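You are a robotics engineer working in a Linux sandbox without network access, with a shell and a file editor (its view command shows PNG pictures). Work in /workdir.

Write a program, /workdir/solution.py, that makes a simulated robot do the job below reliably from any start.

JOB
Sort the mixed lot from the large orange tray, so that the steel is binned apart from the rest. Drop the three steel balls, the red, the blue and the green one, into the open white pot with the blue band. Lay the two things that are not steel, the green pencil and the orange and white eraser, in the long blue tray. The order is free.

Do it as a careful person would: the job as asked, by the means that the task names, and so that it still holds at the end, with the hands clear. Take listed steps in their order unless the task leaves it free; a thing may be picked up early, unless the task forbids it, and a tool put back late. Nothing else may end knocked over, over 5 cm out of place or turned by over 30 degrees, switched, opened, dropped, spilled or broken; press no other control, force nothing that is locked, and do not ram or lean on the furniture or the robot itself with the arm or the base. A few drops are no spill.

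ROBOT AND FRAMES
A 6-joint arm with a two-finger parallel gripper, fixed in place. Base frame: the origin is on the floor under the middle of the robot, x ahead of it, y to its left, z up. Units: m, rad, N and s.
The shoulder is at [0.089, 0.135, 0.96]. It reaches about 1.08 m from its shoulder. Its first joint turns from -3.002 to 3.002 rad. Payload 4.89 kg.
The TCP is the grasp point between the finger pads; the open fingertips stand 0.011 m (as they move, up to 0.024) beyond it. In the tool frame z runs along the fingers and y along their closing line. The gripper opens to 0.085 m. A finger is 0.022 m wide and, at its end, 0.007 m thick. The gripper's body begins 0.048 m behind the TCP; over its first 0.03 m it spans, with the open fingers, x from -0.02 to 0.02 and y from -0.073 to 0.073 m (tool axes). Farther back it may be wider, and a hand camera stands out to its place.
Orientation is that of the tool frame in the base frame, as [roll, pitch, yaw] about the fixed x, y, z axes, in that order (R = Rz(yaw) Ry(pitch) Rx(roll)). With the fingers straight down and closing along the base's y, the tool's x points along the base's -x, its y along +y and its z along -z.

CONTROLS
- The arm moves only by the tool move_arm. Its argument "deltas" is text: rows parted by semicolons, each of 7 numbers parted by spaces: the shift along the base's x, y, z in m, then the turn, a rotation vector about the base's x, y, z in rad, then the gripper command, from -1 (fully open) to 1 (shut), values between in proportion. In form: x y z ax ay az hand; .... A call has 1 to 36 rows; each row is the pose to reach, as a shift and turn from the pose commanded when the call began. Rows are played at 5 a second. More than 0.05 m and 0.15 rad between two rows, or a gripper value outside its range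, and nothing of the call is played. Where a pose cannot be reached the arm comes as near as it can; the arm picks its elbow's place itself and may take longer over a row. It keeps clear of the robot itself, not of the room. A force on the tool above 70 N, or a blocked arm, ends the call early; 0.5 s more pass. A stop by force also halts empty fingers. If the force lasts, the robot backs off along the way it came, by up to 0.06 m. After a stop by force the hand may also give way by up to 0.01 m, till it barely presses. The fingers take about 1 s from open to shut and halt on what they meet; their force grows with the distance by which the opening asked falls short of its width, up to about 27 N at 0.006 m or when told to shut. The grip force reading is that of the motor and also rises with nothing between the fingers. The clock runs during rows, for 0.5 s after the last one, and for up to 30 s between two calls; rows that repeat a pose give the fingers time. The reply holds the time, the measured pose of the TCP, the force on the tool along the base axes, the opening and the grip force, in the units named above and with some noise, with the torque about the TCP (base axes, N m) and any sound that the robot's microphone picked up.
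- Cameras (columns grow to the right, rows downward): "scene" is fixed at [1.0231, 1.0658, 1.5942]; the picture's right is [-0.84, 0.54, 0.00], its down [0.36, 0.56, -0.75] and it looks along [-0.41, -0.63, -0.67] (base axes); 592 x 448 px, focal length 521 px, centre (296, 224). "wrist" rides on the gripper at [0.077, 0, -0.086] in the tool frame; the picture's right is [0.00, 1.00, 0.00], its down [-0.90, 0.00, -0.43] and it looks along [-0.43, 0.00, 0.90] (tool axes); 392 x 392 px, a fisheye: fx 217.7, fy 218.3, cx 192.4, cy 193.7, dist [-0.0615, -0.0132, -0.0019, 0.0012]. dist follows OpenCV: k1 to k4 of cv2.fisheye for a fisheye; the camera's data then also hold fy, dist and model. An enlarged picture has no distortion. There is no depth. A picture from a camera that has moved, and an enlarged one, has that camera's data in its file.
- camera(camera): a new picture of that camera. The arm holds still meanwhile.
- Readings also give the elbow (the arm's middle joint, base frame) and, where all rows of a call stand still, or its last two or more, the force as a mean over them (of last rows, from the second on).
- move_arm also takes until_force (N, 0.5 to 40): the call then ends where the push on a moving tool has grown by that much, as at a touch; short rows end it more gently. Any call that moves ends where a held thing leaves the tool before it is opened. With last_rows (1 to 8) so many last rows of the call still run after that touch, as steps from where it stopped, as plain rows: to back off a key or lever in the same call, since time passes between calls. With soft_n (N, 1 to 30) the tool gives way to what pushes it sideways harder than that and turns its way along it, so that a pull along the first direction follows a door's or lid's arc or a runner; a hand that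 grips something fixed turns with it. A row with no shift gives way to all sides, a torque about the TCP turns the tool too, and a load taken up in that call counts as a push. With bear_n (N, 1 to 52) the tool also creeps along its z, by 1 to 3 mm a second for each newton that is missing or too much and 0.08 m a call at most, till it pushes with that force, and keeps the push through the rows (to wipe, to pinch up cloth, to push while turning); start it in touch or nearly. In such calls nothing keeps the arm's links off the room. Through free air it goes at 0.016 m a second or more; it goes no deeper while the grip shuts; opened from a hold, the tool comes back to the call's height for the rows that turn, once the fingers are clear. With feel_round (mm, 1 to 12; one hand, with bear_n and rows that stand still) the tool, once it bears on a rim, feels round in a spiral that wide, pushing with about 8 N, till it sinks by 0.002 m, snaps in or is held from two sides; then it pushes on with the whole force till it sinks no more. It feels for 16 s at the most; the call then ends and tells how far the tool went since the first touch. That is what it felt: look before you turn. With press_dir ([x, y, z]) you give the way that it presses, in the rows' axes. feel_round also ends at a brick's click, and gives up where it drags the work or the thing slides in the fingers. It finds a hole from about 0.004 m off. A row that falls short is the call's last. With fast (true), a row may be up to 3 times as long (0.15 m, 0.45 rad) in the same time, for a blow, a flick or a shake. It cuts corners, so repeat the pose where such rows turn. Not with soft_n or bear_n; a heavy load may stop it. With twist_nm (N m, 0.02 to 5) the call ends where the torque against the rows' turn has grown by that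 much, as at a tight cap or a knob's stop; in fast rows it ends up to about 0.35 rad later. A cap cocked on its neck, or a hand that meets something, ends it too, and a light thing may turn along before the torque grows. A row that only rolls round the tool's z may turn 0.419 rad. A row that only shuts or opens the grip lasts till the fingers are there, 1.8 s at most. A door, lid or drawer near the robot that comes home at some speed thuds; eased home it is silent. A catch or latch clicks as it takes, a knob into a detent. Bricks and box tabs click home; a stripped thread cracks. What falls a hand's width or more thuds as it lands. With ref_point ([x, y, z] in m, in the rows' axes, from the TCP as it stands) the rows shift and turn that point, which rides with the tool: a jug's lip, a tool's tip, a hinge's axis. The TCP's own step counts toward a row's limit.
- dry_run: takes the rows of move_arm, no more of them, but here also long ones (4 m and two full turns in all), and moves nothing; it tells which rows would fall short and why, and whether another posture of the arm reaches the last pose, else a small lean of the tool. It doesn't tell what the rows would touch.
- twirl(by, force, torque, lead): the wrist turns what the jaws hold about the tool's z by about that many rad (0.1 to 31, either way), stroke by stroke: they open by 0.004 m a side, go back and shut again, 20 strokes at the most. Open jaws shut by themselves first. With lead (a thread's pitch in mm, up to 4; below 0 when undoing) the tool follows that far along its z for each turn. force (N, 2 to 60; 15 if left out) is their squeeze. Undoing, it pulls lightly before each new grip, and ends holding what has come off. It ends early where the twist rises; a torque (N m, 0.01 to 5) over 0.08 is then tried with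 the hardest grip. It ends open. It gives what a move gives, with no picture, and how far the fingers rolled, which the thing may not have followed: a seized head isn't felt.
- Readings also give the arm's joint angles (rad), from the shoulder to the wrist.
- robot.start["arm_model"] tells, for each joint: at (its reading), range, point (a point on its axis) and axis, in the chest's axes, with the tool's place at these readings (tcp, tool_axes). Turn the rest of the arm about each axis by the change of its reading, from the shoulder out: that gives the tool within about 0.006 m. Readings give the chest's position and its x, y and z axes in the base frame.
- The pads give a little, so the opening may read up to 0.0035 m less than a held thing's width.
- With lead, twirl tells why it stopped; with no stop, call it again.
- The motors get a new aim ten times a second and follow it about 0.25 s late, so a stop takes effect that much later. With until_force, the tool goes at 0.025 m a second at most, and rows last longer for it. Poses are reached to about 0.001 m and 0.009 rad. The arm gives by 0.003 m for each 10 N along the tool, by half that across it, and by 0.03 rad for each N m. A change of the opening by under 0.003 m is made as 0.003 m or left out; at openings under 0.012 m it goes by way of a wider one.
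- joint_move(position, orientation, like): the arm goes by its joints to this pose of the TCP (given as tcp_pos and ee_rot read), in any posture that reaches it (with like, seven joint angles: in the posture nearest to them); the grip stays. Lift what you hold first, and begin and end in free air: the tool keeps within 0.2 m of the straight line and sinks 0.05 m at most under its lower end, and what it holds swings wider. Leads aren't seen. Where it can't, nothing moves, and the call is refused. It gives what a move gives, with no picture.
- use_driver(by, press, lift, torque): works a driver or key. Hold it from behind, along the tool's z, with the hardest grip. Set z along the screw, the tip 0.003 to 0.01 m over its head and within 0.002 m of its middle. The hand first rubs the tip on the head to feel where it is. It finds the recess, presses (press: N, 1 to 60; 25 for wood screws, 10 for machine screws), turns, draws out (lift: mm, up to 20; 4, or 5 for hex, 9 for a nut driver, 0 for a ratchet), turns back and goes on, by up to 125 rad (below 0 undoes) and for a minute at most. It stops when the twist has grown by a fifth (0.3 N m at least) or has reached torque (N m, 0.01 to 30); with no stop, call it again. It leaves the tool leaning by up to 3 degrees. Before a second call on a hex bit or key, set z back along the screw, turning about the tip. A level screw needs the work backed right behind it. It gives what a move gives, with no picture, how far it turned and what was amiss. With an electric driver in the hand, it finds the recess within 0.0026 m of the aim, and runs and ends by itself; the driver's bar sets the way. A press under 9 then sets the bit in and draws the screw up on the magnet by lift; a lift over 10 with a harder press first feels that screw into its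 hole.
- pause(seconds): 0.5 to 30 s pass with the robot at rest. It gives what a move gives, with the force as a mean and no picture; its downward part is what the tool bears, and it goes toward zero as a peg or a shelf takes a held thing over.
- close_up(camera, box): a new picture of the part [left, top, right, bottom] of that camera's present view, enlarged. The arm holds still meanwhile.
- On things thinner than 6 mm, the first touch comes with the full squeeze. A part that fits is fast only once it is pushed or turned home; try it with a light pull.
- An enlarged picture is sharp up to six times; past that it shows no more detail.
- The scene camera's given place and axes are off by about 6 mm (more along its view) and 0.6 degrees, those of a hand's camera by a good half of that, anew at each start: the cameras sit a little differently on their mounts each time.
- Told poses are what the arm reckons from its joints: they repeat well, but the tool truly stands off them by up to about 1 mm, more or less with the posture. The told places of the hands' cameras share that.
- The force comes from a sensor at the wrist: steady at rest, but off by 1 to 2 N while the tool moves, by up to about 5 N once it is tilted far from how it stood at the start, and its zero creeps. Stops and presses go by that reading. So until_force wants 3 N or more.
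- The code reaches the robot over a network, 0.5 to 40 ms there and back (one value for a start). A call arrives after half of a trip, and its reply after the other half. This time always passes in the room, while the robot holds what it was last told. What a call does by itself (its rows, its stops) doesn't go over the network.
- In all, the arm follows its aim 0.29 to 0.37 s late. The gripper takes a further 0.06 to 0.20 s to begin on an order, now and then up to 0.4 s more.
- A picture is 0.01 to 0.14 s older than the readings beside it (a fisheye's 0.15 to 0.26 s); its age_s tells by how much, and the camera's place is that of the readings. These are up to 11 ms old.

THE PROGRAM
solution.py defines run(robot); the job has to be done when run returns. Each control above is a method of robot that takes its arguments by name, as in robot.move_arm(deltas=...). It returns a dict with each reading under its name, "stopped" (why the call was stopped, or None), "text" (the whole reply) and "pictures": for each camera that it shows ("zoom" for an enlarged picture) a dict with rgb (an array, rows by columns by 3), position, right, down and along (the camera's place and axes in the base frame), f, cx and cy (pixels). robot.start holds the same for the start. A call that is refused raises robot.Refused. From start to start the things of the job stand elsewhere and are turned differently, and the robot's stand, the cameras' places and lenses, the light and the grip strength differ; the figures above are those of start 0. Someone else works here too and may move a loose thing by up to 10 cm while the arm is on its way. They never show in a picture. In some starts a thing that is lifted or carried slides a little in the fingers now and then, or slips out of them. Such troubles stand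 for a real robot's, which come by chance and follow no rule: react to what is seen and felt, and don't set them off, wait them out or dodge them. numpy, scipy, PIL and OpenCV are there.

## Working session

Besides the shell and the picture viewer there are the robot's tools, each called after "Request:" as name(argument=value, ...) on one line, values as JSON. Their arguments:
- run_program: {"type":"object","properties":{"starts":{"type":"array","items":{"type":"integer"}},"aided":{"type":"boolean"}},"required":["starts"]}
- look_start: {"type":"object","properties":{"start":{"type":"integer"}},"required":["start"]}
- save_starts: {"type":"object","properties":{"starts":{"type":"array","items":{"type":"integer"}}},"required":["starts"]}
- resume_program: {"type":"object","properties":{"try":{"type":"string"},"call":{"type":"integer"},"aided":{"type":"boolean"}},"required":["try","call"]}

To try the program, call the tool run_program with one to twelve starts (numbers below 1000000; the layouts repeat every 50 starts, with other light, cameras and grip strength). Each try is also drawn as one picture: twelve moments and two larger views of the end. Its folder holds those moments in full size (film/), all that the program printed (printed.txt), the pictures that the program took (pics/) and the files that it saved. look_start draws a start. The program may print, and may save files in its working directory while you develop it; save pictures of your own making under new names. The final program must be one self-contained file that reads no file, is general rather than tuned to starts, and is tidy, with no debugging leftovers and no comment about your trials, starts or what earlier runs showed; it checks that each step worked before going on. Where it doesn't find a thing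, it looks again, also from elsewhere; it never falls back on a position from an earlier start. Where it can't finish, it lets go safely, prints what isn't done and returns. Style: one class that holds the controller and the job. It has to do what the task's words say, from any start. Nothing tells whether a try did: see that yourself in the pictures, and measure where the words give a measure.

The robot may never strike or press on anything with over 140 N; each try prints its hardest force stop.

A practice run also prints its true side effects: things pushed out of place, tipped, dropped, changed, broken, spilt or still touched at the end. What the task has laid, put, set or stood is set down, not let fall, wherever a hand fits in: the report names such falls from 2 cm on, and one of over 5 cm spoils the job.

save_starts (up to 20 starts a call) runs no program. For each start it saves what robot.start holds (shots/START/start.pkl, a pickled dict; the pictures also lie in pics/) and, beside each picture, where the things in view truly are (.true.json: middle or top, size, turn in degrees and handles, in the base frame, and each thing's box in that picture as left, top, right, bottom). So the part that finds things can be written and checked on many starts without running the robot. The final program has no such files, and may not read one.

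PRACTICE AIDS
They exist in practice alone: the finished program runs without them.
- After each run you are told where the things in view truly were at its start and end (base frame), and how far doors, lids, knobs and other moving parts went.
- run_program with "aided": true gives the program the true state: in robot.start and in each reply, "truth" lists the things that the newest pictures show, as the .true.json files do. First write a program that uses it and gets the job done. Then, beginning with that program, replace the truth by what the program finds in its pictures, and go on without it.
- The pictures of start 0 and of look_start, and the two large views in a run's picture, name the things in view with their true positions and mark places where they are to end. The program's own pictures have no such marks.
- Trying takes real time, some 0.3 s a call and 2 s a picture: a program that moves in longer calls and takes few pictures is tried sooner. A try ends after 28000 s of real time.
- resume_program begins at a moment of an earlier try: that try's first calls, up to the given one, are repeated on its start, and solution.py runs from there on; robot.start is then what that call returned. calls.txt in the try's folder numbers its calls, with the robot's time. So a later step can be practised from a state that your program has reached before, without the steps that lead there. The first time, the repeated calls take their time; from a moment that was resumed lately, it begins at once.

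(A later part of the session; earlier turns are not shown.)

View /workdir/pics/a.png

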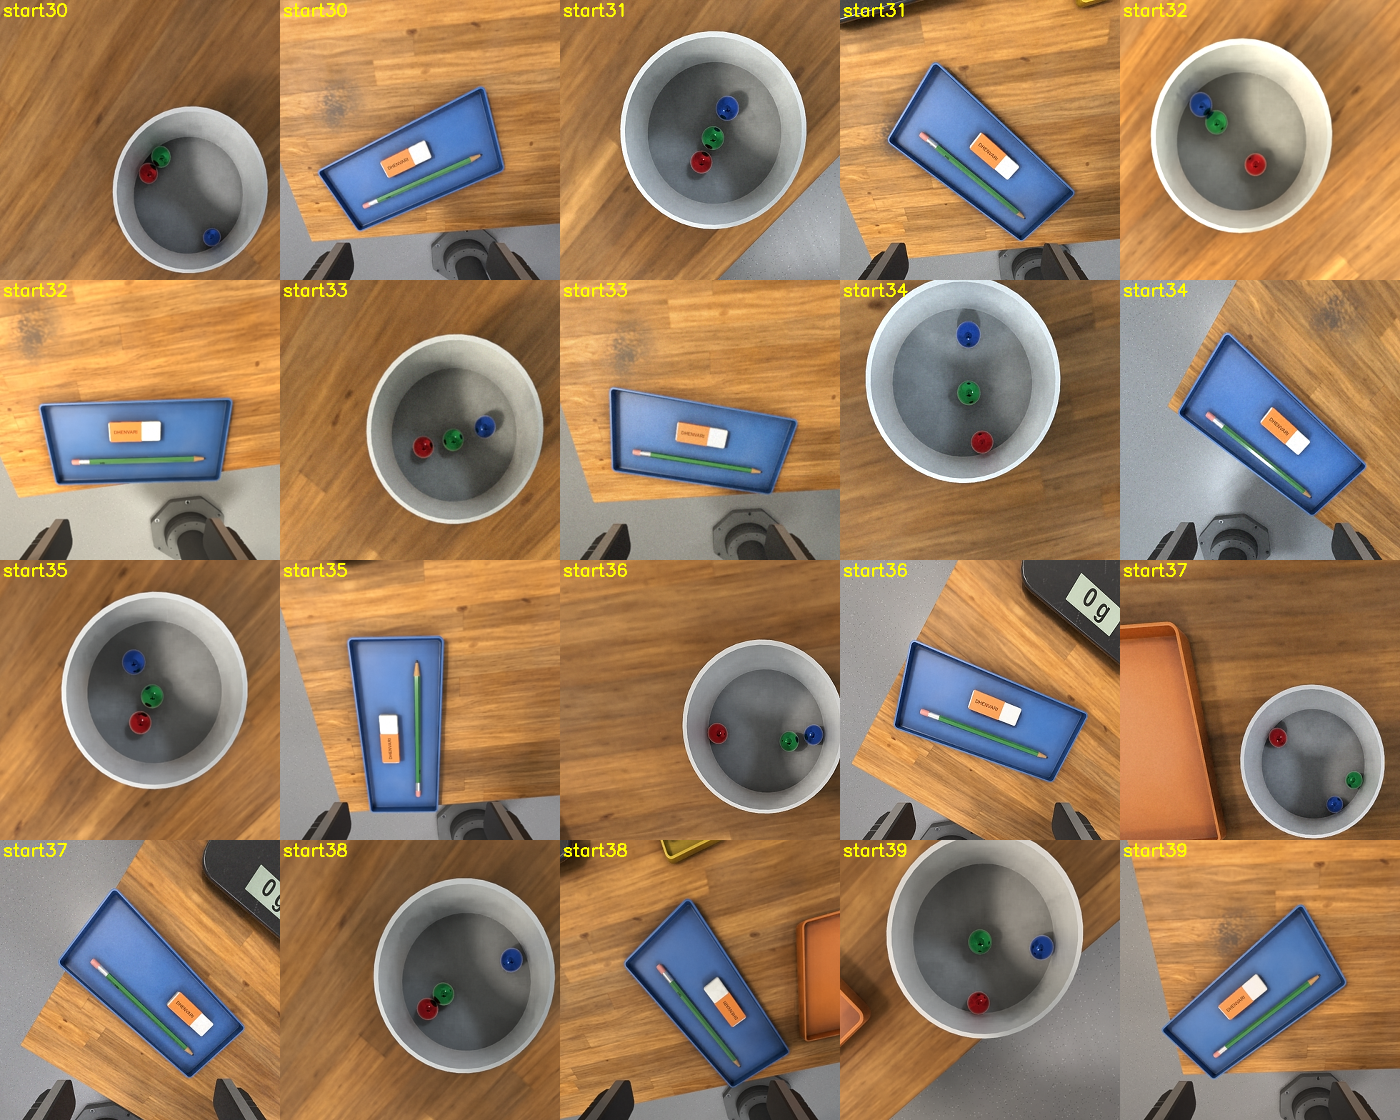

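```bash
cd /workdir && cmp solution.py core.py && wc -l solution.py && ls runs | tail -15 && ls runs/028_start38 runs/028_start38/pics && cat runs/028_start38/printed.txt && cat runs/028_start38/calls.txt | head -80
```

```text
1008 solution.py
026_start22
026_start9
027_start304
027_start311
027_start324
028_start30
028_start31
028_start32
028_start33
028_start34
028_start35
028_start36
028_start37
028_start38
028_start39
runs/028_start38:
calls.txt
film
film.png
pics
printed.txt
solution.py

runs/028_start38/pics:
000_scene.json
000_scene.png
000_wrist.json
000_wrist.png
003_wrist.json
003_wrist.png
004_zoom.json
004_zoom.png
006_wrist.json
006_wrist.png
007_zoom.json
007_zoom.png
008_wrist.json
008_wrist.png
009_zoom.json
009_zoom.png
010_wrist.json
010_wrist.png
011_zoom.json
011_zoom.png
014_wrist.json
014_wrist.png
015_zoom.json
015_zoom.png
017_wrist.json
017_wrist.png
018_zoom.json
018_zoom.png
021_wrist.json
021_wrist.png
022_zoom.json
022_zoom.png
024_wrist.json
024_wrist.png
025_zoom.json
025_zoom.png
028_wrist.json
028_wrist.png
029_zoom.json
029_zoom.png
031_wrist.json
031_wrist.png
032_zoom.json
032_zoom.png
035_wrist.json
035_wrist.png
036_zoom.json
036_zoom.png
038_wrist.json
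038_wrist.png
039_zoom.json
039_zoom.png
042_wrist.json
042_wrist.png
043_zoom.json
043_zoom.png
045_wrist.json
045_wrist.png
046_zoom.json
046_zoom.png
049_wrist.json
049_wrist.png
050_zoom.json
050_zoom.png
055_wrist.json
055_wrist.png
056_zoom.json
056_zoom.png
067_wrist.json
067_wrist.png
068_zoom.json
068_zoom.png
078_wrist.json
078_wrist.png
079_zoom.json
079_zoom.png
082_wrist.json
082_wrist.png
083_zoom.json
083_zoom.png
088_wrist.json
088_wrist.png
089_zoom.json
089_zoom.png
099_wrist.json
099_wrist.png
100_zoom.json
100_zoom.png
104_wrist.json
104_wrist.png
109_wrist.json
109_wrist.png
110_zoom.json
110_zoom.png
112_wrist.json
112_wrist.png
113_zoom.json
113_zoom.png
118_wrist.json
118_wrist.png
119_zoom.json
119_zoom.png
129_wrist.json
129_wrist.png
130_zoom.json
130_zoom.png
133_wrist.json
133_wrist.png
138_wrist.json
138_wrist.png
139_zoom.json
139_zoom.png
141_wrist.json
141_wrist.png
142_zoom.json
142_zoom.png
144_wrist.json
144_wrist.png
145_zoom.json
145_zoom.png
150_wrist.json
150_wrist.png
151_zoom.json
151_zoom.png
160_wrist.json
160_wrist.png
161_zoom.json
161_zoom.png
165_wrist.json
165_wrist.png
169_wrist.json
169_wrist.png
170_zoom.json
170_zoom.png
173_wrist.json
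173_wrist.png
174_zoom.json
174_zoom.png
175_wrist.json
175_wrist.png
176_zoom.json
176_zoom.png
180_wrist.json
180_wrist.png
181_zoom.json
181_zoom.png
193_wrist.json
193_wrist.png
194_zoom.json
194_zoom.png
196_wrist.json
196_wrist.png
197_zoom.json
197_zoom.png
198_wrist.json
198_wrist.png
199_zoom.json
199_zoom.png
204_wrist.json
204_wrist.png
205_zoom.json
205_zoom.png
214_wrist.json
214_wrist.png
215_zoom.json
215_zoom.png
224_wrist.json
224_wrist.png
225_zoom.json
225_zoom.png
226_wrist.json
226_wrist.png
227_zoom.json
227_zoom.png
229_wrist.json
229_wrist.png
230_zoom.json
230_zoom.png
231_wrist.json
231_wrist.png
233_zoom.json
233_zoom.png
235_wrist.json
235_wrist.png
236_zoom.json
236_zoom.png
238_wrist.json
238_wrist.png
239_zoom.json
239_zoom.png
241_wrist.json
241_wrist.png
242_zoom.json
242_zoom.png
244_wrist.json
244_wrist.png
245_zoom.json
245_zoom.png
eraser: the fingers missed it
Everything is sorted.
1 5.3 s move_arm
2 5.3 s camera
3 5.3 s close_up
4 7.7 s move_arm
5 7.7 s camera
6 7.7 s close_up
7 8.2 s camera
8 8.2 s close_up
9 9.1 s camera
10 9.1 s close_up
11 14.7 s move_arm
12 14.7 s camera
13 14.7 s close_up
14 16.9 s move_arm
15 16.9 s camera
16 16.9 s close_up
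17 21.1 s move_arm
18 21.1 s camera
19 21.1 s close_up
20 25.1 s move_arm
21 25.1 s camera
22 25.1 s close_up
23 27.5 s move_arm
24 27.5 s camera
25 27.6 s close_up
26 30.3 s move_arm
27 30.3 s camera
28 30.4 s close_up
29 37.5 s move_arm
30 37.5 s camera
31 37.5 s close_up
32 39.3 s move_arm
33 39.3 s camera
34 39.4 s close_up
35 44.5 s move_arm
36 44.5 s camera
37 44.6 s close_up
38 46.7 s move_arm
39 46.7 s camera
40 46.8 s close_up
41 50.6 s move_arm
42 50.6 s camera
43 50.6 s close_up
44 54.0 s move_arm
45 56.5 s move_arm
46 59.8 s move_arm
47 59.8 s camera
48 59.9 s close_up
49 62.0 s move_arm
50 64.1 s move_arm
51 66.2 s move_arm
52 67.5 s move_arm
53 69.6 s move_arm
54 71.1 s move_arm
55 75.5 s move_arm
56 75.5 s camera
57 75.6 s close_up
58 77.4 s move_arm
59 79.5 s move_arm
60 81.5 s move_arm
61 82.8 s move_arm
62 84.5 s move_arm
63 86.6 s move_arm
64 89.5 s move_arm
65 89.5 s camera
66 89.5 s close_up
67 93.6 s move_arm
68 93.6 s camera
69 93.6 s close_up
70 96.5 s move_arm
71 98.8 s move_arm
72 101.5 s move_arm
73 101.5 s camera
74 101.6 s close_up
75 103.1 s move_arm
76 105.2 s move_arm
77 107.2 s move_arm
78 108.5 s move_arm
79 110.6 s move_arm
80 112.1 s move_arm
```

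```bash
cd /workdir && ls runs/028_start34/pics && cat runs/028_start34/printed.txt && cat runs/028_start34/calls.txt | head -80
```

```text
000_scene.json
000_scene.png
000_wrist.json
000_wrist.png
002_wrist.json
002_wrist.png
003_zoom.json
003_zoom.png
004_wrist.json
004_wrist.png
006_zoom.json
006_zoom.png
007_wrist.json
007_wrist.png
008_zoom.json
008_zoom.png
011_wrist.json
011_wrist.png
012_zoom.json
012_zoom.png
014_wrist.json
014_wrist.png
015_zoom.json
015_zoom.png
018_wrist.json
018_wrist.png
019_zoom.json
019_zoom.png
021_wrist.json
021_wrist.png
022_zoom.json
022_zoom.png
025_wrist.json
025_wrist.png
026_zoom.json
026_zoom.png
028_wrist.json
028_wrist.png
029_zoom.json
029_zoom.png
032_wrist.json
032_wrist.png
033_zoom.json
033_zoom.png
036_wrist.json
036_wrist.png
037_zoom.json
037_zoom.png
039_wrist.json
039_wrist.png
040_zoom.json
040_zoom.png
046_wrist.json
046_wrist.png
047_zoom.json
047_zoom.png
057_wrist.json
057_wrist.png
058_zoom.json
058_zoom.png
068_wrist.json
068_wrist.png
069_zoom.json
069_zoom.png
072_wrist.json
072_wrist.png
073_zoom.json
073_zoom.png
078_wrist.json
078_wrist.png
079_zoom.json
079_zoom.png
089_wrist.json
089_wrist.png
090_zoom.json
090_zoom.png
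093_wrist.json
093_wrist.png
098_wrist.json
098_wrist.png
099_zoom.json
099_zoom.png
102_wrist.json
102_wrist.png
103_zoom.json
103_zoom.png
107_wrist.json
107_wrist.png
108_zoom.json
108_zoom.png
118_wrist.json
118_wrist.png
119_zoom.json
119_zoom.png
123_wrist.json
123_wrist.png
128_wrist.json
128_wrist.png
129_zoom.json
129_zoom.png
131_wrist.json
131_wrist.png
132_zoom.json
132_zoom.png
134_wrist.json
134_wrist.png
135_zoom.json
135_zoom.png
140_wrist.json
140_wrist.png
141_zoom.json
141_zoom.png
150_wrist.json
150_wrist.png
151_zoom.json
151_zoom.png
155_wrist.json
155_wrist.png
159_wrist.json
159_wrist.png
160_zoom.json
160_zoom.png
163_wrist.json
163_wrist.png
164_zoom.json
164_zoom.png
165_wrist.json
165_wrist.png
166_zoom.json
166_zoom.png
170_wrist.json
170_wrist.png
171_zoom.json
171_zoom.png
181_wrist.json
181_wrist.png
182_zoom.json
182_zoom.png
191_wrist.json
191_wrist.png
192_zoom.json
192_zoom.png
193_wrist.json
193_wrist.png
194_zoom.json
194_zoom.png
196_wrist.json
196_wrist.png
197_zoom.json
197_zoom.png
198_wrist.json
198_wrist.png
199_zoom.json
199_zoom.png
201_wrist.json
201_wrist.png
202_zoom.json
202_zoom.png
205_wrist.json
205_wrist.png
206_zoom.json
206_zoom.png
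208_wrist.json
208_wrist.png
209_zoom.json
209_zoom.png
211_wrist.json
211_wrist.png
212_zoom.json
212_zoom.png
pencil: stopped in row 5: the held thing left the tool; the commanded pose is now the measured one
Everything is sorted.
1 4.4 s move_arm
2 4.4 s camera
3 4.5 s close_up
4 5.2 s camera
5 5.2 s close_up
6 6.1 s camera
7 6.2 s close_up
8 11.0 s move_arm
9 11.0 s camera
10 11.1 s close_up
11 13.2 s move_arm
12 13.2 s camera
13 13.2 s close_up
14 17.3 s move_arm
15 17.3 s camera
16 17.4 s close_up
17 21.5 s move_arm
18 21.5 s camera
19 21.5 s close_up
20 23.8 s move_arm
21 23.8 s camera
22 23.9 s close_up
23 26.6 s move_arm
24 26.6 s camera
25 26.6 s close_up
26 34.2 s move_arm
27 34.2 s camera
28 34.3 s close_up
29 40.3 s move_arm
30 40.3 s camera
31 40.4 s close_up
32 44.2 s move_arm
33 44.2 s camera
34 44.3 s close_up
35 47.0 s move_arm
36 49.2 s move_arm
37 52.7 s move_arm
38 52.7 s camera
39 52.7 s close_up
40 54.9 s move_arm
41 57.0 s move_arm
42 58.9 s move_arm
43 60.1 s move_arm
44 62.2 s move_arm
45 63.6 s move_arm
46 69.2 s move_arm
47 69.2 s camera
48 69.3 s close_up
49 71.0 s move_arm
50 73.1 s move_arm
51 74.6 s move_arm
52 76.4 s move_arm
53 78.3 s move_arm
54 82.9 s move_arm
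55 85.8 s move_arm
56 85.8 s camera
57 85.8 s close_up
58 90.5 s move_arm
59 90.5 s camera
60 90.6 s close_up
61 93.2 s move_arm
62 95.5 s move_arm
63 97.7 s move_arm
64 97.7 s camera
65 97.8 s close_up
66 99.2 s move_arm
67 101.3 s move_arm
68 103.1 s move_arm
69 104.4 s move_arm
70 106.5 s move_arm
71 107.9 s move_arm
72 114.6 s move_arm
73 114.6 s camera
74 114.6 s close_up
75 116.0 s move_arm
76 119.0 s move_arm
77 119.0 s camera
78 121.0 s move_arm
79 122.6 s move_arm
80 125.7 s move_arm
```

```bash
cd /workdir && sed -n 1,520p solution.py
```

```text
"""Sort the orange tray: the steel balls go into the pot, pencil and eraser into the blue tray.

Things are found by fitting simple models (coloured patches and outlines) to the pictures. A
thing's place is [x, y, yaw] in the base frame; a pose of the tool is (position, rotation).
"""
from functools import partial
from itertools import product

import cv2
import numpy as np
from scipy.optimize import least_squares
from scipy.spatial.transform import Rotation

UP = np.array([0.0, 0.0, 1.0])

# The hand.
FULL_OPENING = 0.0853
HAND_CAMERA = np.array([0.077, 0.0, -0.086])
PAD_HALF_WIDTH, PAD_THICKNESS = 0.011, 0.007
FINGER_PARTS = (  # half width, thickness from the pad's face, distance back from the tip
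    (PAD_HALF_WIDTH, PAD_THICKNESS, 0.0), (0.007, 0.0135, 0.0065), (0.018, 0.032, 0.042))
NEAREST = 0.45  # the hand does not look for things closer to the arm's root than this
ROLL_LIMIT = 2.97
ROLL_OUTWARD = 2.85  # the wrist's roll that has the camera on the side away from the robot

# The things: half length, half width and height above the trays' floor.
BALLS = ("red ball", "blue ball", "green ball")
LOT = ("pencil", *BALLS, "eraser")
TRAYS = ("orange tray", "blue tray")
VESSELS = ("pot", "blue tray", "orange tray")
HOME = {name: "pot" if name in BALLS else "blue tray" for name in LOT}
SIZE = {
    "pencil": (0.086, 0.0037, 0.0072),
    "eraser": (0.031, 0.011, 0.012),
    "orange tray": (0.0997, 0.0697, 0.014),
    "blue tray": (0.1097, 0.0498, 0.012),
    "pot": (0.0411, 0.0411, 0.058),
    **{ball: (0.00635, 0.00635, 0.0127) for ball in BALLS},
}
WALL = 0.0022
LEAST_SCORE = {"orange tray": 0.5, "blue tray": 0.6, "pot": 0.62, **dict.fromkeys(LOT, 0.76), "eraser": 0.82}

BENCH_HEIGHT = 0.8    # first guess only; the height is measured
CLEAR_HEIGHT = 0.108  # TCP over the floor, with the fingertips above everything of the job
LOW_HEIGHT = 0.063    # the same, with the fingertips above the trays and what lies in them
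OVERVIEW = (0.004, 0.0, 0.164)  # where a thing that is looked at lies in the tool frame
CALIBRATION_VIEWS = (           # the same for the balls, with the wrist's roll and the tool's lean
    ((0.07, 0.0, 0.17), ROLL_OUTWARD, 0), ((0.0, 0.0, 0.075), ROLL_OUTWARD, 0), ((0.0, -0.08, 0.17), 1.4, 0),
    ((0.0, 0.0, 0.075), 0, 0), ((0.02, 0.0, 0.11), 0, 0.45), ((0.07, 0.07, 0.17), 0, 0))
TURNING_PITCHES = (-0.52, 0.8)  # the tool's pitch as it takes a tipped eraser, and as it sets it down
ATTEMPTS, ROUNDS, TURNS = 8, 3, 9


class Mishap(Exception):
    """A step did not go as planned, and may be tried again."""


class GiveUp(Exception):
    """There is no use in trying again."""


def unit(v):
    return v / np.linalg.norm(v, axis=-1, keepdims=True)


def level(angle):
    """The horizontal unit vector at this angle."""
    return np.stack([np.cos(angle), np.sin(angle), np.zeros_like(angle)], axis=-1)


def wrap(angle, period=2 * np.pi):
    return (angle + period / 2) % period - period / 2


def ramp(values, low, high):
    return np.clip((values - low) / (high - low), 0, 1)


def grid(xs, ys, zs):
    return np.array(list(product(np.atleast_1d(xs), np.atleast_1d(ys), np.atleast_1d(zs))), float)


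def circle(radius, z, count, half_angle=np.pi):
    """Points on a circle, or on its arc about +x, and their outward normals."""
    normals = level((2 * np.arange(count) + 1 - count) / count * half_angle)
    return radius * normals + z * UP, normals


def rectangle(half_x, half_y, z, spacing):
    """Points on a rectangle's sides and their outward normals."""
    xs, ys = (np.arange(1 - n, n, 2) * h / n for h in (half_x, half_y) for n in [round(2 * h / spacing)])
    sides, ends = grid(xs, (-half_y, half_y), z), grid((-half_x, half_x), ys, z)
    return np.vstack([sides, ends]), np.sign(np.vstack([sides * (0, 1, 0), ends * (1, 0, 0)]))


def apart(a, b):
    return np.hypot(a[0] - b[0], a[1] - b[1])


def to_base(points, place):
    """Points (x, y) of a thing's own frame, in the base frame."""
    c, s = np.cos(place[2]), np.sin(place[2])
    return np.asarray(points)[..., :2] @ [[c, s], [-s, c]] + place[:2]


def to_local(points, place):
    c, s = np.cos(place[2]), np.sin(place[2])
    return (np.asarray(points)[..., :2] - place[:2]) @ [[c, -s], [s, c]]


def box_distance(points, half_x, half_y):
    """Signed distance of points (x, y) from a centred rectangle, negative inside it."""
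    over = np.abs(points) - (half_x, half_y)
    return np.linalg.norm(np.maximum(over, 0), axis=-1) + np.minimum(over.max(axis=-1), 0)


class Sorter:
    """The controller and the job."""

    def __init__(self, robot):
        self.robot = robot
        self.troubles = (Mishap, robot.Refused)
        self.reading = robot.start
        self.aim = self.pose()            # the pose last commanded
        self.opening = FULL_OPENING       # the opening last commanded
        self.held = None                  # what the fingers hold, and how
        self.where = {}                   # name -> place, as last seen
        self.floor = BENCH_HEIGHT + 0.002  # height of the trays' floor
        self.mount = np.zeros(6)          # hand camera's true shift and turn on its mount
        self.before_nudge = {}            # name -> all places, before that thing was first nudged
        self.snags = []                   # points where the fingers met something that was not seen
        self.turns_left = TURNS           # moves that may still be spent on getting the eraser face up
        self.models = self.build_models()
        self.first_scene = self.make_view(robot.start["pictures"]["scene"], on_hand=False)

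        arm = robot.start["arm_model"]
        point, axis = np.array(arm["point"]), np.array(arm["axis"])
        self.root = point[0] + robot.start["chest position"]
        self.side_offset = (point[5] - point[0]) @ axis[1]
        self.arm_length = sum(np.linalg.norm(np.cross(point[b] - point[a], axis[1]))
                              for a, b in ((1, 3), (3, 4)))
        self.wrist_length = abs((point[6] - point[5]) @ axis[5])
        self.hand_length = abs((arm["tcp"] - point[5]) @ axis[6])

    # ------------------------------------------------------------------ seeing

    @staticmethod
    def build_models():
        """The ways each thing may look, in its own frame.

        A part is ("is" or "not", colour, points) or ("edge", points, normals). The seed
        (colour, x, z, radius) is a patch that is looked for first. Places are tried at `step`
        apart and turned by `turn`; a model without a turn faces the camera.
        """
        def disc(radius, z):
            return np.vstack([circle(radius, z, 12)[0], circle(radius / 2, z, 6)[0]])

        models = {}
        for ball in BALLS:
            colour, radius = ball.split()[0], SIZE[ball][0]
            models[ball] = [dict(seed=(colour, 0, radius, 0.003), step=0.003, sphere=radius, strict=2, parts=[
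                ("is", colour, disc(0.004, 0)),
                ("not", colour, circle(0.0095, 0, 16)[0]),
                ("edge", *circle(radius, 0, 24))])]

        paint = np.linspace(-0.059, 0.069, 24)
        sides = grid(paint, (-0.0036, 0.0036), 0.004)
        models["pencil"] = [dict(seed=("green", x, 0.004, 0.002), step=0.003, turn=0.06, strict=2, parts=[
            ("is", "green", grid(paint, (-0.0015, 0.0015), 0.004)),
            ("is", "green", grid((-0.057, -0.052, 0.061, 0.066), (-0.002, 0, 0.002), 0.004)),
            ("not", "green", grid(paint[::2], (-0.008, 0.008), 0.004)),
            ("not", "green", grid((-0.072, -0.068, -0.065, 0.075, 0.078, 0.082), (-0.003, 0, 0.003), 0.004)),
            ("not", "warm", grid(np.linspace(-0.073, -0.065, 4), (-0.001, 0.001), 0.005)),
            ("edge", sides, np.sign(sides * (0, 1, 0)))])
            for x in (-0.05, 0.005, 0.06)]  # glare may whiten any one stretch of it

        models["eraser"] = [dict(seed=("white", 0.02, top, half_y / 2), step=0.003, turn=0.1, strict=2, parts=[
            ("is", "white", grid(np.linspace(0.011, 0.028, 4), np.linspace(0.0025 - half_y, half_y - 0.0025, 4), top)),
            ("is", "tan", grid(np.linspace(-0.025, 0.006, 6), (0.003 - half_y, half_y - 0.003), top)),
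            ("not", "white", rectangle(0.016, half_y + 0.005, top / 2, 0.008)[0] + (0.02, 0, 0)),
            ("edge", *rectangle(0.0302, half_y, top, 0.003))])
            for half_y, top in ((0.011, 0.012), (0.006, 0.022))]  # flat, or on its edge

        for tray in TRAYS:
            colour, (half_x, half_y, top) = tray.split()[0], SIZE[tray]
            models[tray] = [dict(seed=(colour, 0, top / 2, 0.7 * half_y), step=0.008, turn=0.1, parts=[
                ("is", colour, rectangle(half_x - 0.007, half_y - 0.007, top / 2, 0.015)[0]),
                ("not", colour, rectangle(half_x + 0.009, half_y + 0.009, top / 2, 0.015)[0]),
                ("edge", *rectangle(half_x, half_y, top, 0.01)),
                ("edge", *rectangle(half_x - WALL, half_y - WALL, top, 0.01))])]

        radius, _, top = SIZE["pot"]
        mouth = [("is", "grey", disc(0.034, top)), ("edge", *circle(radius, top, 36))]
        from_above = dict(seed=("grey", 0, top, 0.03), step=0.005, parts=mouth + [
            ("is", "white", circle(radius - WALL / 2, top, 24)[0]),
            ("not", "white", circle(radius + 0.005, top, 24)[0]),
            ("edge", *circle(radius - WALL, top, 36))])
        from_aside = dict(seed=("blue", radius, 0.028, 0.002), step=0.005, parts=mouth + [
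            ("is", "blue", np.vstack([circle(radius, z, 12, 1.2)[0] for z in (0.021, 0.035)])),
            ("not", "blue", np.vstack([circle(radius, z, 12, 1.0)[0] for z in (0.007, 0.049)]))])
        models["pot"] = [from_above, from_aside]
        return models

    def make_view(self, picture, on_hand):
        """A picture as colour maps (NaN where the hand hides it) with its camera's geometry."""
        rgb = cv2.GaussianBlur(picture["rgb"].astype(np.float32), (0, 0), 0.6)
        tone = np.log(rgb + 10)
        rg, gb = tone[..., 0] - tone[..., 1], tone[..., 1] - tone[..., 2]
        warm = ramp(np.minimum(rg, gb + 0.1), 0.12, 0.25)
        redness = (rgb[..., 0] - rgb[..., 1]) / np.maximum(rgb[..., 0] - rgb[..., 2], 10) + rg / 4
        wood = np.percentile(redness[warm > 0.99], 35) if (warm > 0.99).any() else 0.55
        grey = 1 - ramp(np.maximum(np.abs(rg), np.abs(gb)), 0.13, 0.26)
        maps = dict(
            tone=tone, warm=warm, grey=grey,
            tan=ramp(np.where(rgb[..., 0] > 245, 2 * gb + rg, np.minimum(rg + gb, 3 * rg)), 0.2, 0.34),
            white=grey * ramp(rgb.min(axis=2), 100, 160) * (1 - ramp(np.abs(rg + gb), 0.18, 0.28)),
            orange=warm * ramp(redness, wood + 0.01, wood + 0.1),
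            red=ramp(np.minimum(rg - gb, rg - 0.3), 0.2, 0.5),
            green=ramp(np.minimum(0.1 - rg, gb - 0.1), 0.0, 0.18),
            blue=ramp(np.minimum(-gb, -(rg + gb) / 2), 0.1, 0.22))
        view = dict(
            maps=maps, dist=picture.get("dist"),
            focal=np.array([picture["f"], picture.get("fy", picture["f"])]),
            centre=np.array([picture["cx"], picture["cy"]]),
            told=(np.array(picture["position"]), np.array([picture[k] for k in ("right", "down", "along")])))
        view["position"], view["axes"] = view["told"]
        if on_hand:
            hidden = self.hidden_by_hand(view, rgb.shape[:2])
            for values in maps.values():
                values[hidden] = np.nan
            view["position"], view["axes"] = self.mounted(view, self.mount)
        return view

    @staticmethod
    def mounted(view, mount):
        """Position and axes of the hand camera, given its error on the mount."""
        position, axes = view["told"]
        return position + mount[:3] @ axes, Rotation.from_rotvec(mount[3:]).as_matrix() @ axes

    def hidden_by_hand(self, view, shape):
        """The pixels that may show the fingers, what they hold or the lens's dark border."""
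        rays = (np.dstack(np.indices(shape)[::-1]) - view["centre"]) / view["focal"]
        radius = np.linalg.norm(rays, axis=2) + 1e-9
        angle = np.arctan(radius)
        if view["dist"] is not None:
            angle = radius * (1 - view["dist"][0] * radius ** 2 - 2 * view["dist"][1] * radius ** 4)
        rays = np.dstack([rays * (np.sin(angle) / radius)[..., None], np.cos(angle)])
        rays = rays @ view["told"][1] @ self.pose()[1]
        width = self.reading["grip_width"]
        tip = self.tip_length(width)

        near = HAND_CAMERA + rays * (0.064 / np.maximum(-rays[..., :1], 1e-6))
        across, depth = np.abs(near[..., 1]), near[..., 2]
        hidden = depth < tip + 0.004
        hidden &= (across < width / 2 + 0.022) | (depth < -0.005)
        if self.held:
            top = HAND_CAMERA + rays * ((tip - 0.006 - HAND_CAMERA[2]) / np.maximum(rays[..., 2:], 1e-6))
            own = to_local(top, np.append(self.held["offset"][:2], self.held["turn"]))
            hidden |= box_distance(own, *SIZE[self.held["name"]][:2]) < 0.007
        else:
            hidden &= (1.35 * across > width / 2 - 0.003) | (depth < -0.035)
        if view["dist"] is not None:
            hidden |= radius > 0.96
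        return hidden

    @staticmethod
    def project(view, points):
        local = (points - view["position"]) @ view["axes"].T
        depth = np.where(local[..., 2] > 0.01, local[..., 2], np.nan)
        plane = local[..., :2] / depth[..., None]
        if view["dist"] is not None:
            radius = np.hypot(plane[..., 0], plane[..., 1]) + 1e-9
            angle = np.arctan(radius)
            stretch = np.polyval([*view["dist"][::-1], 1], angle * angle)
            plane = plane * (angle * stretch / radius)[..., None]
        return plane * view["focal"] + view["centre"]

    def sample(self, view, colour, points):
        pixels = np.nan_to_num(self.project(view, points), nan=-9).clip(-9, 9999).astype(np.float32)
        return cv2.remap(view["maps"][colour], pixels, None, cv2.INTER_LINEAR,
                         borderMode=cv2.BORDER_CONSTANT, borderValue=(np.nan,) * 4)

    @staticmethod
    def seen_mean(values, least=0.45):
        """Mean over each row's visible samples, lowered where their share is under the least."""
        return np.nansum(values, axis=1) / np.maximum(np.isfinite(values).sum(axis=1), least * values.shape[1])

    def score(self, view, model, places, slack):
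        """How well a model fits at each place (0 to 1), allowing its edges some slack."""
        origins = np.column_stack([places[:, :2], np.full(len(places), self.floor + model.get("sphere", 0))])
        to_camera = view["position"] - origins
        if "sphere" in model:
            z = unit(to_camera)
            x = unit(np.cross(view["axes"][1], z))
        else:
            z, x = np.broadcast_to(UP, origins.shape), level(places[:, 2])
        frames = np.stack([x, np.cross(z, x), z], axis=1)
        pixel = np.median(np.linalg.norm(to_camera, axis=1)) / view["focal"][0]
        slack = max(slack, 0.9 * pixel, 0.0005)

        def at(colour, points):
            return self.sample(view, colour, origins[:, None] + points @ frames)

        total = np.ones(len(places))
        for kind, first, second in model["parts"]:
            if kind == "edge":
                jump = np.abs(at("tone", first + slack * second) - at("tone", first - slack * second)).mean(axis=2)
                fit = self.seen_mean(jump / (jump + 0.12))
            elif kind == "is":
                fit = self.seen_mean(at(first, second))
            else:
                fit = (1 - self.seen_mean(at(first, second), 0.01)) ** model.get("strict", 1)
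            total *= fit + 0.01
        return total ** (1 / len(model["parts"]))

    def refine(self, view, model, place):
        """Climb from a place to the best fit near it; gives (score, place)."""
        turns = np.array([0, -1, 1]) * model["turn"] / 2 if "turn" in model else 0
        moves = grid((0, -model["step"] / 2, model["step"] / 2), (0, -model["step"] / 2, model["step"] / 2), turns)
        scale = 1.0
        for _ in range(60):
            trials = np.column_stack([to_base(scale * moves, place), place[2] + scale * moves[:, 2]])
            scores = self.score(view, model, trials, scale * model["step"] / 4)
            best = scores.argmax()
            place = trials[best]
            if best == 0:
                scale /= 2
                if scale * model["step"] < 0.0003:
                    break
        return scores[best], place

    def match(self, view, name, around, radius):
        """The best fits (score, place) of a thing within a radius of a point, the best first."""
        def in_batches(function, rows):
            return np.concatenate([function(part) for part in np.array_split(rows, len(rows) // 4000 + 1)])

        fits = []
        for model in self.models[name]:
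            if around is self.where.get(name):
                fits.append(self.refine(view, model, around))
            colour, seed_x, seed_z, seed_radius = model["seed"]
            reach = radius + abs(seed_x)
            steps = np.arange(-reach, reach, model["step"])
            spots = np.dstack(np.meshgrid(steps, steps, 0.0)).reshape(-1, 3)
            spots = spots[np.linalg.norm(spots, axis=1) <= reach] + (*around[:2], self.floor + seed_z)
            patch = np.vstack([circle(seed_radius, 0, 6)[0], np.zeros(3)])
            strength = in_batches(lambda part: self.seen_mean(self.sample(view, colour, part[:, None] + patch)), spots)
            turns = np.arange(0, np.pi if name in TRAYS else 2 * np.pi, model.get("turn", 7.0))
            keep = np.argsort(-strength)[:60000 // len(turns)]
            spots = np.repeat(spots[keep[strength[keep] > 0.3]], len(turns), axis=0)
            if not len(spots):
                continue
            to_camera = view["position"] - spots
            yaws = np.resize(turns, len(spots)) if "turn" in model else np.arctan2(to_camera[:, 1], to_camera[:, 0])
            places = np.column_stack([(spots - seed_x * level(yaws))[:, :2], yaws])
            scores = in_batches(lambda part: self.score(view, model, part, model["step"] / 2), places)
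            for _ in range(4):
                place = places[scores.argmax()]
                if scores.max() > 0.2:
                    fits.append(self.refine(view, model, place))
                scores[np.linalg.norm(places[:, :2] - place[:2], axis=1) < 2.5 * model["step"]] = 0
        return sorted(fits, key=lambda fit: 0.05 * apart(fit[1], around) / radius - fit[0])

    def take_view(self, camera):
        return self.make_view(self.robot.camera(camera=camera)["pictures"][camera], camera == "wrist")

    def look(self, spot, radius):
        """Two views from the hand: one enlarged about a spot, and the whole one."""
        whole = self.take_view("wrist")
        size = whole["maps"]["grey"].shape[0]
        ring = self.project(whole, circle(radius, self.floor, 12)[0] + (*spot[:2], 0))
        ring = np.nan_to_num(ring, nan=size / 2)
        half = np.clip(np.ptp(ring, axis=0).max() / 2, size / 10, size / 3.2)
        middle = np.clip((ring.min(axis=0) + ring.max(axis=0)) / 2, half, size - half)
        box = [int(edge) for edge in (*(middle - half), *(middle + half))]
        return self.make_view(self.robot.close_up(camera="wrist", box=box)["pictures"]["zoom"], True), whole

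    def find(self, name, views, around, radius):
        """A thing's place in the first of the views that shows it well, or None."""
        half_x, half_y, top = SIZE[name]
        corners = grid((-half_x, half_x), (-half_y, half_y), 0)
        for view in views:
            for score, place in self.match(view, name, around, radius):
                unmoved = around is self.where.get(name) and apart(place, around) < 0.005
                if score < LEAST_SCORE[name] - 0.12 * unmoved:
                    continue
                pixels = self.project(view, np.insert(to_base(corners, place), 2, self.floor + top, axis=1))
                if view is views[-1] or ((pixels > 0) & (pixels < view["maps"]["grey"].shape[::-1])).all():
                    return place
                break
        return None

    def notice(self, names, views, spot):
        """Bring the places of those things that were near a spot up to date; gives the ones seen."""
        seen = set()
        for name in names:
            last = self.where.get(name)
            if last is not None and apart(last, spot) < 0.12 + SIZE[name][0]:
                place = self.find(name, views, last, 0.11)
                if place is not None:
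                    self.where[name] = place
                    seen.add(name)
        return seen

    def shows_print(self):
        """Whether the eraser, just seen, has its lettered face up: a dark line along the sleeve's middle."""
        place = self.where["eraser"]
        points = to_base(grid(np.linspace(-0.022, 0.002, 24), np.linspace(-0.007, 0.007, 15), 0), place)
        points = np.insert(points, 2, self.floor + SIZE["eraser"][2], axis=1).reshape(24, 15, 3)
        across = self.sample(self.look(place, 0.06)[0], "tone", points)[..., :2].mean(axis=(0, 2))
        return (np.minimum(across[:-10], across[10:]) - across[5:-5]).max() > 0.06

    def spots_to_search(self, name):
        """Where to look for a thing: the likely places first, then the bench around them."""
        scene = self.first_scene
        if name in self.where:
            yield from [self.where[name]] * 2
        if name in LOT:
            yield from (self.where[key] for key in (HOME[name], "orange tray") if key in self.where)
        else:
            yield from (place for _, place in self.match(scene, name, self.root, 1.15)[:2])
            yield from (place for _, place in self.match(self.take_view("scene"), name, self.root, 1.15)[:3])
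        along = scene["axes"][2]
        middle = self.where.get(name, scene["position"] + along * (self.floor - scene["position"][2]) / along[2])
        steps = np.arange(-3, 4) * 0.22
        for spot in sorted(grid(steps, steps, 0) + middle, key=lambda spot: apart(spot, middle)):
            if apart(spot, self.root) < 1.12 and apart(spot, middle) < 0.7:
                yield spot

    def locate(self, name):
        """Find a thing and look at it from above; gives the things seen there."""
        if not self.held:
            self.opening = FULL_OPENING
        for spot in self.spots_to_search(name):
            if apart(spot, self.root) < NEAREST:
                continue
            for _ in range(3):
                pot = spot if name == "pot" else self.where.get("pot", self.root)
                into_pot = apart(spot, pot) < SIZE["pot"][0]
                roll = self.roll(*self.aim) if apart(spot, self.root) < 1.0 else 0.0
                pose = self.view_into(pot) if into_pot else self.view_onto(spot, OVERVIEW, roll)
                if pose is None:
                    break
                self.travel(pose)
                views = self.look(spot, 0.075 if into_pot else 0.14)
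                place = self.find(name, views, spot, 0.2)
                if place is None:
                    self.change_side()
                    break
                if apart(place, spot) < 0.015:
                    self.where[name] = place
                    others = [other for other in self.where if other not in (name, self.held and self.held["name"])]
                    return {name} | self.notice(others, views, place)
                spot = place
        raise GiveUp(f"the {name} is nowhere to be seen")

    def calibrate(self):
        """Measure the hand camera's error and the floor's height by seeing the balls from several sides."""
        balls = [ball for ball in BALLS if ball in self.where]
        sightings = []
        side = np.copysign(1, self.roll(*self.aim))
        for offset, roll, lean in CALIBRATION_VIEWS:
            spot = np.mean([self.where[ball] for ball in balls], axis=0)
            self.travel(self.view_onto(spot, offset, side * roll, lean))
            views = self.look(spot, 0.035 + max(apart(spot, self.where[ball]) for ball in balls))[:1]
            for ball in self.notice(balls, views, spot):
                centre = np.append(self.where[ball][:2], self.floor + SIZE[ball][0])
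                sightings.append((views[0], balls.index(ball), views[0]["axes"] @ unit(centre - views[0]["position"])))

        def misses(unknowns):
            mount, floor, places = unknowns[:6], unknowns[6], unknowns[7:].reshape(-1, 2)
            rows = [mount / (0.003, 0.003, 0.006, 0.008, 0.008, 0.008), [(floor - self.floor) / 0.01]]
            for view, index, ray in sightings:
                position, axes = self.mounted(view, mount)
                centre = np.append(places[index], floor + SIZE[balls[index]][0])
                rows.append(np.cross(axes @ (centre - position), ray)[:2] / 0.0003)
            return np.concatenate(rows)

        guess = np.concatenate([self.mount, [self.floor], *(self.where[ball][:2] for ball in balls)])
        fit = least_squares(misses, guess, x_scale=0.003, loss="soft_l1", f_scale=2.0)
        if len(sightings) < 3 * len(balls) or np.abs(fit.fun).max() > 6:
            raise Mishap("the views of the balls do not agree")
        self.mount, self.floor = fit.x[:6], fit.x[6]

    # ------------------------------------------------------------------ moving

    def pose(self):
        return np.array(self.reading["tcp_pos"]), Rotation.from_euler("xyz", self.reading["ee_rot"]).as_matrix()

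    @staticmethod
    def tip_length(opening):
        """How far the fingertips stand beyond the TCP."""
        return np.sqrt(0.057 ** 2 - (opening / 2 - 0.0063) ** 2) - 0.0327

    def posture(self, position, axis):
        """For a TCP and tool axis: the arm's swing, the wrist's outward direction and the reach to spare."""
        wrist = position - self.hand_length * axis - self.root
        swing = np.arctan2(wrist[1], wrist[0]) - np.arcsin(self.side_offset / np.hypot(wrist[0], wrist[1]))
        across = level(swing + np.pi / 2)
        outward = unit(np.cross(axis, across))
        stretch = np.linalg.norm(wrist - self.wrist_length * outward - self.side_offset * across)
        return swing, outward, self.arm_length - stretch

    def roll(self, position, rotation):
        outward = self.posture(position, rotation[:, 2])[1]
        return np.arctan2(outward @ rotation[:, 1], -outward @ rotation[:, 0])

    def rolled(self, position, axis, roll):
        """The tool's rotation with this axis and this roll of the wrist."""
        outward = self.posture(position, axis)[1]
        x = -outward * np.cos(roll) - np.cross(axis, outward) * np.sin(roll)
        return np.column_stack([x, np.cross(axis, x), axis])

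    @staticmethod
    def downward(heading, pitch=0.0):
        """The tool's rotation with its x at a heading and the fingers down, pitched about their closing line."""
        upright = np.column_stack([level(heading), level(heading - np.pi / 2), -UP])
        return upright @ Rotation.from_rotvec((0, pitch, 0)).as_matrix()

    def leaned(self, point, rotation, offset, back=0.0, least=0.0):
```

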